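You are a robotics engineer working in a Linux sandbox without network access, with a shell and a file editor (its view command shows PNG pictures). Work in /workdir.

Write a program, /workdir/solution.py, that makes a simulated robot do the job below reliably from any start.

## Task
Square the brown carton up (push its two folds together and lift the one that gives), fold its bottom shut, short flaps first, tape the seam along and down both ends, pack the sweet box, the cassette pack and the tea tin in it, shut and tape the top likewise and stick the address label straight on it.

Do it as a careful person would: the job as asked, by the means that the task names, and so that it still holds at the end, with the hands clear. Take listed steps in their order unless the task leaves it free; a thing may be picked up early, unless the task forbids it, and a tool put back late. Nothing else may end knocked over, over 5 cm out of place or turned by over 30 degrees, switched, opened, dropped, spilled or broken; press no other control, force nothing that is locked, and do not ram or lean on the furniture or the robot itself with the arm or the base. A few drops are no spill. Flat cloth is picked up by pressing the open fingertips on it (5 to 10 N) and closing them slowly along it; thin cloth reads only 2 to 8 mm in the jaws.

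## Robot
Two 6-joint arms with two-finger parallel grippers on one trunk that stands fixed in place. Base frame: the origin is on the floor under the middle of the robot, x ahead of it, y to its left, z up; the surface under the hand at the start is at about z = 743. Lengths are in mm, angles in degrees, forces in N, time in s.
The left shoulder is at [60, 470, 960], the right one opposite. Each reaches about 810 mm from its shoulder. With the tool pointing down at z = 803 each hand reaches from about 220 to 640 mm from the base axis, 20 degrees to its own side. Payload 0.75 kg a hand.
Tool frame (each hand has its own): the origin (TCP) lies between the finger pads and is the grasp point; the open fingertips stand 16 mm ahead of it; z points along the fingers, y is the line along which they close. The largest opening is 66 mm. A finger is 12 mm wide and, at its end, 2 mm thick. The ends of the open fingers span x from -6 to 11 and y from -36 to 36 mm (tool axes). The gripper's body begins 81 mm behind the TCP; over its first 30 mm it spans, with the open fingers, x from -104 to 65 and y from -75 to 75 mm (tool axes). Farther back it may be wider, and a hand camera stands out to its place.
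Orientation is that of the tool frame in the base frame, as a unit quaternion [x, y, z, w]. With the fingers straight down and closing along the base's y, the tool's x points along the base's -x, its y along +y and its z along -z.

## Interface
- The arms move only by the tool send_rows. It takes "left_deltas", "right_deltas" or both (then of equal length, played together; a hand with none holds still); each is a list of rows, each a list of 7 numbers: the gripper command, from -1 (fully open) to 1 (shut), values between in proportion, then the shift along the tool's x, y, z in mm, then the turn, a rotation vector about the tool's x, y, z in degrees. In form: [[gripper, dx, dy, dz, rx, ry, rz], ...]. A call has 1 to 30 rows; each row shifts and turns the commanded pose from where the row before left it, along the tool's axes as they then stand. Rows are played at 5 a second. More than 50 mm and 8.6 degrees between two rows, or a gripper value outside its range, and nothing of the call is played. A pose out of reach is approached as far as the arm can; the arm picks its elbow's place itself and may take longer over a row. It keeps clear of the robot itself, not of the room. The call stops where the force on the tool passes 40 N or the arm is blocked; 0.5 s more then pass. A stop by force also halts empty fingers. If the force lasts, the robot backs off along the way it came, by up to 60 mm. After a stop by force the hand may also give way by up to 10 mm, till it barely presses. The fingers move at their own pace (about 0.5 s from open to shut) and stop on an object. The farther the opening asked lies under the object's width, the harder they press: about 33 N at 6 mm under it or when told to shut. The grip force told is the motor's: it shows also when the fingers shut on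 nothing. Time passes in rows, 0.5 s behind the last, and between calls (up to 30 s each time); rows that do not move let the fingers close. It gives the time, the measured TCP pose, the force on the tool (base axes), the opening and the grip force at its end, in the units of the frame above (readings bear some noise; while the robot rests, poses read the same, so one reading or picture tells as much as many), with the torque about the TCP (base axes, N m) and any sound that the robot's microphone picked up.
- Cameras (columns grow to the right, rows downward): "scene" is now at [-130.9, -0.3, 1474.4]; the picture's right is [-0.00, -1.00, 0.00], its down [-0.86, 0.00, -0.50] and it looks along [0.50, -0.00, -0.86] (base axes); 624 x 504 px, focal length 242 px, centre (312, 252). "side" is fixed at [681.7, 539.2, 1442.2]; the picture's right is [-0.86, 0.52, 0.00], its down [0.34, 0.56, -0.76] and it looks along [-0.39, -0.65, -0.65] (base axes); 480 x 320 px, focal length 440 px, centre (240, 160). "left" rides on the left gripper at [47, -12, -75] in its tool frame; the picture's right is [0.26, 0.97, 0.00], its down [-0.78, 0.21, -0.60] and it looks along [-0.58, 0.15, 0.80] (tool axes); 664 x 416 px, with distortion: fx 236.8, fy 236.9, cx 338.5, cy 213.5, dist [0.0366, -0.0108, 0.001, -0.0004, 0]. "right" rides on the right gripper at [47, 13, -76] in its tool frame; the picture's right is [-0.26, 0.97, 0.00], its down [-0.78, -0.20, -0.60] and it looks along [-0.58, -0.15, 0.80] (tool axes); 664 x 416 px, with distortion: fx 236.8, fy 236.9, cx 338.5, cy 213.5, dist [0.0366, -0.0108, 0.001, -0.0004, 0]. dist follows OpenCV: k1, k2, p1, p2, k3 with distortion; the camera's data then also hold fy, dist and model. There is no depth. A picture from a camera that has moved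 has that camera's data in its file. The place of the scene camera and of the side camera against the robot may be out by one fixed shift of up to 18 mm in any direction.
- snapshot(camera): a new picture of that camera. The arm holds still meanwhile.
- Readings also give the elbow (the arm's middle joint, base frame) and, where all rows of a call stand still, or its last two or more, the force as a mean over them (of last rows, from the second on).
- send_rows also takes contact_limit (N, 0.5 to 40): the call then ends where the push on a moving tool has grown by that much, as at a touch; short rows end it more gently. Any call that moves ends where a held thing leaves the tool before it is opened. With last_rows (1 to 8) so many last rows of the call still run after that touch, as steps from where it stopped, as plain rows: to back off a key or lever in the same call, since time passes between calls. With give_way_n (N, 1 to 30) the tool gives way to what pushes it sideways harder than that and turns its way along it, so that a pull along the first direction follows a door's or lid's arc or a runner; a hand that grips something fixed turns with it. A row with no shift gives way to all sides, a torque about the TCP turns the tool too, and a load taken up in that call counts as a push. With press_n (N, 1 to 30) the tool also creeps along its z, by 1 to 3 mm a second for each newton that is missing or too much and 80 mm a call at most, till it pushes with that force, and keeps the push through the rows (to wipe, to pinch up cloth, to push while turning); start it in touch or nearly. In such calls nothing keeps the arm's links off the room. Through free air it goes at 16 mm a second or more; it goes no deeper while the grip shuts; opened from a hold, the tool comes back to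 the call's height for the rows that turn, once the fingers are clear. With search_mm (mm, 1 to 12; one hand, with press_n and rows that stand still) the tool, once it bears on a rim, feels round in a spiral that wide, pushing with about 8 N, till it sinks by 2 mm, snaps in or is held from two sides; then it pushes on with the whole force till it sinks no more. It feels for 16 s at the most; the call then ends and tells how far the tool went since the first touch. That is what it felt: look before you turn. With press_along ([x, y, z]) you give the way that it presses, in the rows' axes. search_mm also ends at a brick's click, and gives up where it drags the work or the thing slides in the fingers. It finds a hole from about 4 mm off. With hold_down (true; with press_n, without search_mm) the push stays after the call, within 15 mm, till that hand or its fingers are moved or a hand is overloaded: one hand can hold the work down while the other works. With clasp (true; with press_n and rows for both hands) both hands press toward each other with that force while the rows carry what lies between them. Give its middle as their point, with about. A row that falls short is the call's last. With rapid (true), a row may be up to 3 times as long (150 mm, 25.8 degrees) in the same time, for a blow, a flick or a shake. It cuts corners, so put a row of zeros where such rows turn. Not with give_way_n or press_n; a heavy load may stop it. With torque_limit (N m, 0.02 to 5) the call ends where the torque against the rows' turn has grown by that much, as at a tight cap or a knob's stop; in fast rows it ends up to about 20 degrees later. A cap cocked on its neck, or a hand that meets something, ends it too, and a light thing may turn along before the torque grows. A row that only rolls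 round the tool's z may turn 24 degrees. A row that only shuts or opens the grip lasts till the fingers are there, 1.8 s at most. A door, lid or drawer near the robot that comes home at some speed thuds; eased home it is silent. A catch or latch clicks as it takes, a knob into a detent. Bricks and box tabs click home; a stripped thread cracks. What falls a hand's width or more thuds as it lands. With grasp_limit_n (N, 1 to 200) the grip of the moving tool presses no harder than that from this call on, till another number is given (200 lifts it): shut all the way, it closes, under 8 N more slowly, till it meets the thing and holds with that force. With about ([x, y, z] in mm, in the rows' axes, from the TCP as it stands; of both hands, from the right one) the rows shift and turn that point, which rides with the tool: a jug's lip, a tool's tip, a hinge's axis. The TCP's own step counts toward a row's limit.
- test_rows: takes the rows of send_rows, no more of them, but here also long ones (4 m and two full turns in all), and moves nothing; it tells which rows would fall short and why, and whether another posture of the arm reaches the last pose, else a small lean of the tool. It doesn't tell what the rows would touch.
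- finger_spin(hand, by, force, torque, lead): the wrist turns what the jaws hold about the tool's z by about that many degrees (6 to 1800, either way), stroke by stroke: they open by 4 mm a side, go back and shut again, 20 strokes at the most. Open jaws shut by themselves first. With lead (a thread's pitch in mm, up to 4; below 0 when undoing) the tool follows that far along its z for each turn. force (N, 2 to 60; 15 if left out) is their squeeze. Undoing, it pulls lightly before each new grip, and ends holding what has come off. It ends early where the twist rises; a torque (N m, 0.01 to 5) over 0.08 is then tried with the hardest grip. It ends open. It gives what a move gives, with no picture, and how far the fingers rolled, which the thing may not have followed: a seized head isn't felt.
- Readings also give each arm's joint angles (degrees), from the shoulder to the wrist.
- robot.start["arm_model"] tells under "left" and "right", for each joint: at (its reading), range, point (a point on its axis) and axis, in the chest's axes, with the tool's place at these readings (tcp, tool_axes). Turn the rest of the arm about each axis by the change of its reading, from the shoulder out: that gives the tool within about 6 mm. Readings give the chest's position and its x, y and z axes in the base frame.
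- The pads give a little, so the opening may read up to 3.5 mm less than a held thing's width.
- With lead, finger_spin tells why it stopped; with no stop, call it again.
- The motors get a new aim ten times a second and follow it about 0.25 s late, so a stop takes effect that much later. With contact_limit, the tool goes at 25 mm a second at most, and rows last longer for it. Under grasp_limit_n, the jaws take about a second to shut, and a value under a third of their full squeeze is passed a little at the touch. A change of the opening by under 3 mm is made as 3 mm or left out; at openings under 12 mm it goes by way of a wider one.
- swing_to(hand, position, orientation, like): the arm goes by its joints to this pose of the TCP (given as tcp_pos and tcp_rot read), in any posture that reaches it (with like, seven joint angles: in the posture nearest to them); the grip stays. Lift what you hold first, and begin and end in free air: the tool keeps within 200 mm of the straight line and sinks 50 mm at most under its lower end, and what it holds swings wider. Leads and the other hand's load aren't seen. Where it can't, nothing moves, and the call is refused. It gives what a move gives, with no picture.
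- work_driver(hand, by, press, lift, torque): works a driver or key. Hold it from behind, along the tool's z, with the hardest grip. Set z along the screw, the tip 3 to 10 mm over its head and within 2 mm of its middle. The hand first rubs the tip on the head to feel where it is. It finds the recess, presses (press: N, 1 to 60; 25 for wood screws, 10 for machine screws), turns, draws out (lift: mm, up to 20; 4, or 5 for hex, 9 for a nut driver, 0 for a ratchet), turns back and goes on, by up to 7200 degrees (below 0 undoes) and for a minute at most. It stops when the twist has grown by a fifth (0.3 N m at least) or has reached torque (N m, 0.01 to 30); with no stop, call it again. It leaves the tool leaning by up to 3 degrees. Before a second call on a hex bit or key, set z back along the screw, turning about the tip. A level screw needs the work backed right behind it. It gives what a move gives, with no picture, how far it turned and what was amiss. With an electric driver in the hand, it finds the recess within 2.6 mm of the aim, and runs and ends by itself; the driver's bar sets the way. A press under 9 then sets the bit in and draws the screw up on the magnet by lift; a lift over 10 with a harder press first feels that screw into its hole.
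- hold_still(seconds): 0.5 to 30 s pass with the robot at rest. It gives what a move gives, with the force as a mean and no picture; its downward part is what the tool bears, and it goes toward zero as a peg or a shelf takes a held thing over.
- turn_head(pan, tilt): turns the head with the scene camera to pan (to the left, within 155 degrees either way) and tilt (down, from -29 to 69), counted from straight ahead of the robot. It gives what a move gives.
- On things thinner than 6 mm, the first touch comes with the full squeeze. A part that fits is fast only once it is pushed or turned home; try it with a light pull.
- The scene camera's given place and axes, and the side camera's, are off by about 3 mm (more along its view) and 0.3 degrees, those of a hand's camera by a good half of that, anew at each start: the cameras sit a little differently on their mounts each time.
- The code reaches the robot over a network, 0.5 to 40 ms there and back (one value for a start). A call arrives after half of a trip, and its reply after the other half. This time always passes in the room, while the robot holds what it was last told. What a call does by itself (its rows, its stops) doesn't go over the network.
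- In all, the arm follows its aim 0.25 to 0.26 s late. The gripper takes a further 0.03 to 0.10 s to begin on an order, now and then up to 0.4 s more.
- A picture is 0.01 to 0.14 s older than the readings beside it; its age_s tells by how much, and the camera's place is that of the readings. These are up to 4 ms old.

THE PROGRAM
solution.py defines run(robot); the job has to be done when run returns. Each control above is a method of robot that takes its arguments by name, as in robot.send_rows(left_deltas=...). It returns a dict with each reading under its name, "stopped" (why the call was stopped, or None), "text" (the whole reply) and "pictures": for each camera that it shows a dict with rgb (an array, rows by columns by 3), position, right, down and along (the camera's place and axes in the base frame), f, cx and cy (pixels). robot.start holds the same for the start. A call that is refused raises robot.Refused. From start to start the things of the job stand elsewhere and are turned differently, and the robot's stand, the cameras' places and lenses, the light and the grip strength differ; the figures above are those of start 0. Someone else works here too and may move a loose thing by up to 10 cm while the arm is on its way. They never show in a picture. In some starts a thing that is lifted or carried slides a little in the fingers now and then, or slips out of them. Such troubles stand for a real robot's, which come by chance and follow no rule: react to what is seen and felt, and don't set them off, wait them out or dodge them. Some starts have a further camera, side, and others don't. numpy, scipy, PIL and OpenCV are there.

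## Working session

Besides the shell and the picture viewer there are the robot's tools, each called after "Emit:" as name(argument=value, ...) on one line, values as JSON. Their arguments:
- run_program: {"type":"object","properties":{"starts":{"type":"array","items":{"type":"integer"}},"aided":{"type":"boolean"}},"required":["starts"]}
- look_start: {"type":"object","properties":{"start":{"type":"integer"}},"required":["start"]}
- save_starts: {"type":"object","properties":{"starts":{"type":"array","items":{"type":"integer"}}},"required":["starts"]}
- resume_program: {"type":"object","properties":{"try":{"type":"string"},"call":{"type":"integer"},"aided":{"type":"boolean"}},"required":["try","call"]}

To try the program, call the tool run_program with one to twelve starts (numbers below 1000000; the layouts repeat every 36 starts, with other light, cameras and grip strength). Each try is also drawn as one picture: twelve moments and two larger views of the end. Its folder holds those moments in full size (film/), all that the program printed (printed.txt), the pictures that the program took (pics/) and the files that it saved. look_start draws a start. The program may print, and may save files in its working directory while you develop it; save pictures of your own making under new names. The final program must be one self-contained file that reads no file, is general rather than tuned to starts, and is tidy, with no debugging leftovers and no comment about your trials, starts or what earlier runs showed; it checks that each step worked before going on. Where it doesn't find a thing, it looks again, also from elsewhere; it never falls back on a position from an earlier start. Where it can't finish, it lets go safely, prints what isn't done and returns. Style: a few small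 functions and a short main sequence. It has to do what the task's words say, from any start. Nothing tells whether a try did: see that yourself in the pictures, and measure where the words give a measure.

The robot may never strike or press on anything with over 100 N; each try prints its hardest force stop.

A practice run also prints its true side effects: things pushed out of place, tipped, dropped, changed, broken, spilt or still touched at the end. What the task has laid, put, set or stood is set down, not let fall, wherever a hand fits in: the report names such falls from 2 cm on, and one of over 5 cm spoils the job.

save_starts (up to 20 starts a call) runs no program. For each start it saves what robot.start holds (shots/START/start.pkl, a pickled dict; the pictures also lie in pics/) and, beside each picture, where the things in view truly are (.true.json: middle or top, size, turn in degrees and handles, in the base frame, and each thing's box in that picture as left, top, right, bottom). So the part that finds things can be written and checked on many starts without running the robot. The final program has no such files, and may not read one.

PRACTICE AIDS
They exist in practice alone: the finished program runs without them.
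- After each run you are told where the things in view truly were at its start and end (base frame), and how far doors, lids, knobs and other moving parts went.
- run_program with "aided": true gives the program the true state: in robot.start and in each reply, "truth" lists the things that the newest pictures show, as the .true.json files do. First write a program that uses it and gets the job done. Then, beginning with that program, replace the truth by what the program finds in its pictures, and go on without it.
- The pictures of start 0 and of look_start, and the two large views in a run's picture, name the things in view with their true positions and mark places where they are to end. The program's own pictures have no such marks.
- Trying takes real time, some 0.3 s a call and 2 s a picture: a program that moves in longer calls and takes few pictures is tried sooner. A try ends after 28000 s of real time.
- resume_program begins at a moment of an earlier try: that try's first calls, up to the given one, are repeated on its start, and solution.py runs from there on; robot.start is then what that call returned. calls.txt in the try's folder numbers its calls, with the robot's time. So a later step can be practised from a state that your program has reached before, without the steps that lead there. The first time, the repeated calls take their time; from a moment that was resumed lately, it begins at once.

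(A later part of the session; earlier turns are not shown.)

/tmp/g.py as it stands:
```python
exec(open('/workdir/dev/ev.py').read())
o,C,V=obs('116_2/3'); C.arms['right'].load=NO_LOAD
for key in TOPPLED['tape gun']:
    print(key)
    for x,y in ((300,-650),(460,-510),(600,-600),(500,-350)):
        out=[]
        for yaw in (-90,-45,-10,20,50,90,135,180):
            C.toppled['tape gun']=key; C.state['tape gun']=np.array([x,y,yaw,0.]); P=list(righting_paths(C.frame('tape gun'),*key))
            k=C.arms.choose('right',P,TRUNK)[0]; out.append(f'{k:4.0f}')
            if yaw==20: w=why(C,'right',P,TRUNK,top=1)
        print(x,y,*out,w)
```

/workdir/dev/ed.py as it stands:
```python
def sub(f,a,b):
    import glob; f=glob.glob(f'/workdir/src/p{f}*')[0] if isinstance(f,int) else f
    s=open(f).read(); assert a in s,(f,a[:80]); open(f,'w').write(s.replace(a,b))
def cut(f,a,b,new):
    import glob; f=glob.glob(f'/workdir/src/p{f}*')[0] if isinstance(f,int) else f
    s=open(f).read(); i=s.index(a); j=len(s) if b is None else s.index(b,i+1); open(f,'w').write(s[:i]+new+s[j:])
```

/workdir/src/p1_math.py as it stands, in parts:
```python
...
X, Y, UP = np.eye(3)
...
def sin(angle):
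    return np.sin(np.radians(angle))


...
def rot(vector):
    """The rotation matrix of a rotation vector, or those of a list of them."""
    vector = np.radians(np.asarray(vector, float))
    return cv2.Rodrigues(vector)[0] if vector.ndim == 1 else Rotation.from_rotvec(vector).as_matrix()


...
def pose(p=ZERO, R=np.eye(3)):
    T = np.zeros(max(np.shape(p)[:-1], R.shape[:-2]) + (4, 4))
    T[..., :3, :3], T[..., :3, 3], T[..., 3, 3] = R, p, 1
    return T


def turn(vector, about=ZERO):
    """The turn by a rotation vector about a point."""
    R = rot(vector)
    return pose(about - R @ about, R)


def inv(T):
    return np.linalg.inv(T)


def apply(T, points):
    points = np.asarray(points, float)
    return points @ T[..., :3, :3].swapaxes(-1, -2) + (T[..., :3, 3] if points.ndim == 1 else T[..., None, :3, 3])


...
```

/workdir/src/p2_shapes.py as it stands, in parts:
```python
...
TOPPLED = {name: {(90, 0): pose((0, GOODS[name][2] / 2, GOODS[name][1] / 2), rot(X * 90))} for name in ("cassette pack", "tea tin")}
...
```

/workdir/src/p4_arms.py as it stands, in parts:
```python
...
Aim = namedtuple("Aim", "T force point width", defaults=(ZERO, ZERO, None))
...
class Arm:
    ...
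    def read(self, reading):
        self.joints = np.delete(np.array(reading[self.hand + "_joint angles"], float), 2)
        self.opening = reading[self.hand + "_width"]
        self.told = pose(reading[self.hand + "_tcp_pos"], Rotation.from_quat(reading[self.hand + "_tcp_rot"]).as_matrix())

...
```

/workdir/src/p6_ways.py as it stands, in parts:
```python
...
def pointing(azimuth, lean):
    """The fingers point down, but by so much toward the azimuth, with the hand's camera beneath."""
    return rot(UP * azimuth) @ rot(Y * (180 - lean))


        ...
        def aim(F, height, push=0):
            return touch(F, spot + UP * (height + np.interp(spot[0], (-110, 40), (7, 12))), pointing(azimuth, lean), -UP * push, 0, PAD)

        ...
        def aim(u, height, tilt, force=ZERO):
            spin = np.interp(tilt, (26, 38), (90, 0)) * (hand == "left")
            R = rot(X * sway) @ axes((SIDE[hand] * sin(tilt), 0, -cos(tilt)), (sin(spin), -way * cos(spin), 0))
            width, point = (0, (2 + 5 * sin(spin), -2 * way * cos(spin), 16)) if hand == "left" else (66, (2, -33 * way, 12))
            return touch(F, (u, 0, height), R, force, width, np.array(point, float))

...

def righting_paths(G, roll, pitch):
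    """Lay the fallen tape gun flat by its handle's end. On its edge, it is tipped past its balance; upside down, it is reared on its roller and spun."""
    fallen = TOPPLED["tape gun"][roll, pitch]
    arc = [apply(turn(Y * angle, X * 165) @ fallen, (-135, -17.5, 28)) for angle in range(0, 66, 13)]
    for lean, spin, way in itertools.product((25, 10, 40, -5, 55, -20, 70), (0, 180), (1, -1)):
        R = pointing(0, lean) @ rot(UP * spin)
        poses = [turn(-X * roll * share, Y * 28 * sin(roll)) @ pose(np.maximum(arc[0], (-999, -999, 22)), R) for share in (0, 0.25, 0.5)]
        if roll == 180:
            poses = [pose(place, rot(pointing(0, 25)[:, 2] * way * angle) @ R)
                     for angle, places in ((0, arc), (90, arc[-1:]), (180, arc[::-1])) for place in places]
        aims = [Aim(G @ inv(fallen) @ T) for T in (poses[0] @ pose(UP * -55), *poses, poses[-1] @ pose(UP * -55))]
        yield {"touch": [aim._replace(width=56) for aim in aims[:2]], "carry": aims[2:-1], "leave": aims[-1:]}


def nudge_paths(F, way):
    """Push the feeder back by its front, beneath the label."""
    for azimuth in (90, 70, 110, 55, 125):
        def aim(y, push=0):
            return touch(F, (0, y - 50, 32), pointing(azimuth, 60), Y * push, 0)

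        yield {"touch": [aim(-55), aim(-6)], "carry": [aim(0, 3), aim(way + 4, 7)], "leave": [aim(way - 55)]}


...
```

Emit:
run_program(starts=[23,5,2], aided=true)

```text
start 23: the program ran to its end; ended at 724 s after 265 calls; force stops 0; side effects: none; picture: runs/117_start23/film.png
truly, at the start (base frame, mm): brown carton middle [501.0, -79.0, 734.0], turned -85.0 degrees; sweet box middle [364.0, 54.0, 750.0], turned 10.0 degrees; brown carton inside top [454.0, -83.0, 811.0], turned -85.0 degrees; cassette pack middle [284.0, 200.0, 767.0], turned 62.0 degrees; tea tin middle [443.0, 190.0, 767.0], turned 88.0 degrees; address label middle [532.0, 133.0, 807.0], turned -82.0 degrees; brown carton front bottom flap middle [410.0, -87.0, 734.0], turned to 0.0 degrees (shut 90.0, open 0.0); brown carton left bottom flap middle [411.0, -51.0, 741.0], turned to 0.0 degrees (shut 90.0, open 0.0); brown carton back bottom flap middle [422.0, -236.0, 743.0], turned to 0.0 degrees (shut 90.0, open 0.0); label feeder middle [570.0, 138.0, 770.0], turned -82.0 degrees; brown carton left wall middle [498.0, -44.0, 741.0], turned to 2.0 degrees (shut 90.0, open 0.0); brown carton back wall middle [513.0, -228.0, 743.0], turned to 178.0 degrees (shut 90.0, open 0.0); brown carton left top flap middle [585.0, -37.0, 741.0], turned to 0.0 degrees (shut 90.0, open 0.0); brown carton front top flap middle [592.0, -71.0, 734.0], turned to 0.0 degrees (shut 90.0, open 0.0); brown carton back top flap middle [604.0, -221.0, 743.0], turned to 0.0 degrees (shut 90.0, open 0.0)
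truly, at the end (base frame, mm): sweet box middle [364.0, 54.0, 750.0], turned 10.0 degrees; brown carton inside top [535.0, -65.0, 811.0], turned -75.0 degrees; cassette pack middle [284.0, 200.0, 767.0], turned 62.0 degrees; tea tin middle [443.0, 190.0, 767.0], turned 88.0 degrees; address label middle [532.0, 133.0, 807.0], turned -82.0 degrees; red tape gun middle [516.0, -508.0, 761.0], turned 19.0 degrees; brown carton right bottom flap middle [544.0, -254.0, 737.0], turned to -0.1 degrees (shut 90.0, open 0.0); brown carton back bottom flap middle [531.0, -221.0, 743.0], turned to 0.5 degrees (shut 90.0, open 0.0); brown carton back wall middle [620.0, -197.0, 743.0], turned to 178.0 degrees (shut 90.0, open 0.0); brown carton back top flap middle [708.0, -173.0, 744.0], turned to -0.5 degrees (shut 90.0, open 0.0)
truly, parts that move: brown carton front bottom flap turns from 90 (shut) to 0 (open) degrees: 0 at the start, 0 to 0.3 on the way, 0.3 at the end; brown carton left bottom flap turns from 90 (shut) to 0 (open) degrees: 0 at the start, 0 to 0 on the way, -0 at the end; brown carton back bottom flap turns from 90 (shut) to 0 (open) degrees: 0 at the start, 0 to 0.6 on the way, 0.5 at the end; brown carton left wall turns from 90 (shut) to 0 (open) degrees: 2 at the start, 2 to 2 on the way, 2 at the end; brown carton back wall turns from 90 (shut) to 0 (open) degrees: 178 at the start, 178 to 178 on the way, 178 at the end; brown carton left top flap turns from 90 (shut) to 0 (open) degrees: 0 at the start, 0 to 0 on the way, 0 at the end; brown carton front top flap turns from 90 (shut) to 0 (open) degrees: 0 at the start, 0 to 0.3 on the way, 0.3 at the end; brown carton back top flap turns from 90 (shut) to 0 (open) degrees: 0 at the start, -0.5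 to 0.2 on the way, -0.5 at the end

start 5: the program ran to its end; ended at 235 s after 104 calls; force stops 0; side effects: none; picture: runs/117_start5/film.png
truly, at the start (base frame, mm): brown carton middle [451.0, -71.0, 735.0], turned -57.0 degrees; sweet box middle [362.0, 150.0, 751.0], turned -19.0 degrees; brown carton inside top [411.0, -97.0, 812.0], turned -57.0 degrees; cassette pack middle [386.0, 256.0, 768.0], turned -171.0 degrees; tea tin middle [499.0, 345.0, 768.0], turned 88.0 degrees; address label middle [578.0, 166.0, 808.0], turned -72.0 degrees; brown carton left bottom flap middle [359.0, -89.0, 741.0], turned to 0.0 degrees (shut 90.0, open 0.0); brown carton front bottom flap middle [374.0, -121.0, 735.0], turned to 0.0 degrees (shut 90.0, open 0.0); brown carton left wall middle [432.0, -41.0, 741.0], turned to 2.0 degrees (shut 90.0, open 0.0); brown carton back bottom flap middle [456.0, -246.0, 744.0], turned to 0.0 degrees (shut 90.0, open 0.0); brown carton left top flap middle [505.0, 6.0, 741.0], turned to 0.0 degrees (shut 90.0, open 0.0); brown carton back wall middle [533.0, -196.0, 744.0], turned to 178.0 degrees (shut 90.0, open 0.0); brown carton front top flap middle [527.0, -21.0, 735.0], turned to 0.0 degrees (shut 90.0, open 0.0); brown carton back top flap middle [609.0, -146.0, 744.0], turned to 0.0 degrees (shut 90.0, open 0.0); label feeder middle [614.0, 178.0, 771.0], turned -72.0 degrees; red tape gun middle [495.0, -461.0, 762.0], turned 36.0 degrees
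truly, at the end (base frame, mm): brown carton middle [451.0, -70.0, 735.0], turned -57.0 degrees; sweet box middle [362.0, 150.0, 751.0], turned -19.0 degrees; brown carton inside top [411.0, -96.0, 812.0], turned -57.0 degrees; cassette pack middle [386.0, 256.0, 768.0], turned -171.0 degrees; tea tin middle [499.0, 345.0, 768.0], turned 88.0 degrees; address label middle [578.0, 166.0, 808.0], turned -72.0 degrees; red tape gun middle [486.0, -455.0, 820.0], turned 59.0 degrees; brown carton right bottom flap middle [479.0, -273.0, 737.0], turned to -0.0 degrees (shut 90.0, open 0.0); brown carton back bottom flap middle [456.0, -246.0, 744.0], turned to 0.0 degrees (shut 90.0, open 0.0)
truly, parts that move: brown carton left bottom flap turns from 90 (shut) to 0 (open) degrees: 0 at the start, 0 to 0 on the way, 0 at the end; brown carton front bottom flap turns from 90 (shut) to 0 (open) degrees: 0 at the start, 0 to 0 on the way, 0 at the end; brown carton left wall turns from 90 (shut) to 0 (open) degrees: 2 at the start, 2 to 2 on the way, 2 at the end; brown carton back bottom flap turns from 90 (shut) to 0 (open) degrees: 0 at the start, 0 to 0 on the way, 0 at the end; brown carton left top flap turns from 90 (shut) to 0 (open) degrees: 0 at the start, 0 to 0 on the way, 0 at the end; brown carton back wall turns from 90 (shut) to 0 (open) degrees: 178 at the start, 178 to 178 on the way, 178 at the end; brown carton front top flap turns from 90 (shut) to 0 (open) degrees: 0 at the start, 0 to 0 on the way, 0 at the end; brown carton back top flap turns from 90 (shut) to 0 (open) degrees: 0 at the start, 0 to 0 on the way, 0 at the end

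start 2: the program ran to its end; ended at 230 s after 105 calls; force stops 0; side effects: none; picture: runs/117_start2/film.png
truly, at the start (base frame, mm): brown carton middle [364.0, -140.0, 750.0], turned -97.0 degrees; sweet box middle [420.0, 98.0, 766.0], turned -176.0 degrees; brown carton inside top [317.0, -134.0, 827.0], turned -97.0 degrees; cassette pack middle [440.0, 243.0, 783.0], turned 135.0 degrees; tea tin middle [568.0, 80.0, 783.0], turned 169.0 degrees; address label middle [572.0, 196.0, 823.0], turned -77.0 degrees; brown carton left wall middle [368.0, -105.0, 757.0], turned to 2.0 degrees (shut 90.0, open 0.0); brown carton left bottom flap middle [282.0, -94.0, 757.0], turned to 0.0 degrees (shut 90.0, open 0.0); brown carton front bottom flap middle [273.0, -128.0, 750.0], turned to 0.0 degrees (shut 90.0, open 0.0); brown carton left top flap middle [455.0, -116.0, 757.0], turned to 0.0 degrees (shut 90.0, open 0.0); brown carton front top flap middle [454.0, -151.0, 750.0], turned to 0.0 degrees (shut 90.0, open 0.0); brown carton back wall middle [345.0, -288.0, 759.0], turned to 178.0 degrees (shut 90.0, open 0.0); brown carton back bottom flap middle [254.0, -277.0, 759.0], turned to 0.0 degrees (shut 90.0, open 0.0); brown carton back top flap middle [435.0, -300.0, 759.0], turned to 0.0 degrees (shut 90.0, open 0.0); label feeder middle [609.0, 204.0, 786.0], turned -77.0 degrees; brown carton leaflet middle [739.0, -161.0, 881.0], turned -107.0 degrees
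truly, at the end (base frame, mm): brown carton middle [364.0, -140.0, 750.0], turned -97.0 degrees; sweet box middle [420.0, 98.0, 766.0], turned -176.0 degrees; brown carton inside top [317.0, -134.0, 827.0], turned -97.0 degrees; cassette pack middle [440.0, 243.0, 783.0], turned 135.0 degrees; tea tin middle [568.0, 80.0, 783.0], turned 169.0 degrees; address label middle [572.0, 196.0, 823.0], turned -77.0 degrees; red tape gun middle [399.0, -528.0, 776.0], turned 15.0 degrees; brown carton right top flap middle [427.0, -334.0, 753.0], turned to -0.0 degrees (shut 90.0, open 0.0); brown carton back wall middle [345.0, -288.0, 759.0], turned to 178.0 degrees (shut 90.0, open 0.0); brown carton back bottom flap middle [254.0, -277.0, 759.0], turned to 0.0 degrees (shut 90.0, open 0.0); brown carton back top flap middle [435.0, -300.0, 759.0], turned to 0.0 degrees (shut 90.0, open 0.0)
truly, parts that move: brown carton left wall turns from 90 (shut) to 0 (open) degrees: 2 at the start, 2 to 2 on the way, 2 at the end; brown carton left bottom flap turns from 90 (shut) to 0 (open) degrees: 0 at the start, 0 to 0 on the way, 0 at the end; brown carton front bottom flap turns from 90 (shut) to 0 (open) degrees: 0 at the start, 0 to 0 on the way, 0 at the end; brown carton left top flap turns from 90 (shut) to 0 (open) degrees: 0 at the start, 0 to 0 on the way, 0 at the end; brown carton front top flap turns from 90 (shut) to 0 (open) degrees: 0 at the start, 0 to 0 on the way, 0 at the end; brown carton back wall turns from 90 (shut) to 0 (open) degrees: 178 at the start, 178 to 178 on the way, 178 at the end; brown carton back bottom flap turns from 90 (shut) to 0 (open) degrees: 0 at the start, 0 to 0 on the way, 0 at the end; brown carton back top flap turns from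 90 (shut) to 0 (open) degrees: 0 at the start, 0 to 0 on the way, 0 at the end
```

```bash
cd /workdir && W=2500 ./o2
```

```text
== 117_start2
0:survey@1 tape(-6 -4 0) leaf(-2 -5 -1) plan 7 2:drop@53 [seek 0.52 (180, 2)] [seek 0.56 (180, 2)] o3 sought tape (403 -549 17 0) (180, 2) [408.0, -539.0, 776.0] 17.0 175 3:shove_gun@79 FAILED the right hand does not get at the tape gun shove_gun handle_gun approach FAILED the right hand does not get at the tape gun shove_gun handle_gun approach FAILED the right hand does not get at the tape gun shove_gun handle_gun approach FAILED the right hand does not get at the tape gun shove_gun handle_gun approach KeyError('too many failures') [('run', 2094), ('run', 1905), ('attempt', 1864), ('let_go', 2039)] cpu 52 t 230.3 
== 117_start5
0:survey@1 plan 6 2:drop@51 [seek 0.57 (-90, 49)] [seek 0.86 (-90, 49)] o3 sought tape (485 -455 59 0) (-90, 49) [486.0, -455.0, 820.0] 59.0 90 3:shove_gun@78 FAILED the right hand does not get at the tape gun shove_gun handle_gun approach FAILED the right hand does not get at the tape gun shove_gun handle_gun approach FAILED the right hand does not get at the tape gun shove_gun handle_gun approach FAILED the right hand does not get at the tape gun shove_gun handle_gun approach KeyError('too many failures') [('run', 2094), ('run', 1905), ('attempt', 1864), ('let_go', 2039)] cpu 53 t 235.2 
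== 117_start23
0:survey@1 plan 7 2:drop@51 [seek 0.60 (-90, 49)] [seek 0.67 (-90, 49)] o3 sought tape (539 -497 10 0) (-90, 49) [539.0, -493.0, 819.0] 14.0 90 3:shove_gun@79 [seek 0.84 None] [seek 1.00 None] o5 sought tape (539 -582 39 0) None [537.0, -583.0, 761.0] 40.0 0 4:drop@113 [124 refused ] [seek 0.58 (180, 2)] [seek 0.67 (180, 2)] o9 sought tape (519 -468 39 0) (180, 2) [519.0, -466.0, 760.0] 42.0 175 5:shove_gun@140 [157 right hand out of reach, approached as far as the arm can: row 1 (row 1: the arm can't take that pos] FAILED right hand out of reach, approached as far as the arm can shove_gun handle_gun grip [seek 0.77 None] [seek 0.84 None] o15 sought tape (519 -424 26 0) None [517.0, -423.0, 761.0] 29.0 0 6:drop@200 [221 thud] [seek 0.35 (90, -7)] [seek 0.52 (180, 2)] o19 sought tape (361 -322 96 0) (180, 2) [360.0, -319.0, 761.0] 97.0 174 7:shove_gun@228 [seek 0.65 None] [seek 0.93 None] o21 sought tape (325 -317 95 0) None [326.0, -317.0, 761.0] 95.0 0 cpu 216 t 723.5 
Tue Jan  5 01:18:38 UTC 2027
```

```bash
cd /workdir && cat > /tmp/e.py <<'E'
exec(open('/workdir/dev/ed.py').read())
cut(6,'def righting_paths','def nudge_paths','''def righting_paths(G, roll, pitch):
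    """Lay the fallen tape gun flat by its handle's end.

    On its edge, it is tipped past its balance. Upside down, it is reared on its roller and spun."""
    fallen = TOPPLED["tape gun"][roll, pitch]
    arc = [apply(turn(Y * angle, X * 165) @ fallen, (-135, -17.5, 28)) for angle in range(0, 66, 13)]
    for turned, lean, spin, way in itertools.product((0, -30, 30, -60, 60), (25, 10, 40, -5, 55, -20, 70), (0, 180), (1, -1)):
        start = pose((*arc[0][:2], max(arc[0][2], 22)), pointing(0, lean) @ rot(UP * spin))
        poses = [turn(-X * roll * share, Y * 28 * sin(roll)) @ start for share in (0, 0.25, 0.5)]
        if roll == 180:
            poses = [pose(place, rot(pointing(0, 25)[:, 2] * way * angle) @ start[:3, :3])
                     for angle, places in ((0, arc), (90, arc[-1:]), (180, arc[::-1])) for place in places]
        poses = [start @ pose(UP * -55), start, *turn(UP * turned) @ [*poses, poses[-1] @ pose(UP * -55)]]
        aims = [Aim(G @ inv(fallen) @ T) for T in poses]
        yield {"touch": [aim._replace(width=56) for aim in aims[:2]], "carry": aims[2:-1], "leave": aims[-1:]}


''')
E
python3 /tmp/e.py; OMP_NUM_THREADS=1 timeout 550 python3 /tmp/g.py | cut -c1-50; ./mk TRUTH=0 MAXF=6 DOG=3000
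```

```text
(90, -7)
300 -650   12   -5   -6   10   11   11    8    7 #
460 -510   12   11    8   11    6   11   11    6 #
600 -600   10   12   11    8    9    4  -14  -14 #
500 -350    9   11   11   10   11   10    9   11 #
(180, 2)
300 -650   12   -4   -7   10   12    9   12    6 #
460 -510   12   11   10   11   12   12    8   -7 #
600 -600   -1    5    3    5    5  -10  -20  -42 #
500 -350    6   12   11   11   11   12   12  -15 #
(-90, -22)
300 -650   10   -5   -5   10   10    7   12   12 #
460 -510   11   11    8   11   12    7   11   11 #
600 -600   10    9   11   11   11  -16  -14  -15 #
500 -350    8    9    7   11   11   12    7   11 #
(-90, 49)
300 -650    8    5   10   10    9   12   12   12 #
460 -510   11   11   11   12   11   11   12   12 #
600 -600    6   10   11   11   11  -31    4    5 #
500 -350    9    6   11   12   11    8   12   12 #
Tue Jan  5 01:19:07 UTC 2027
```

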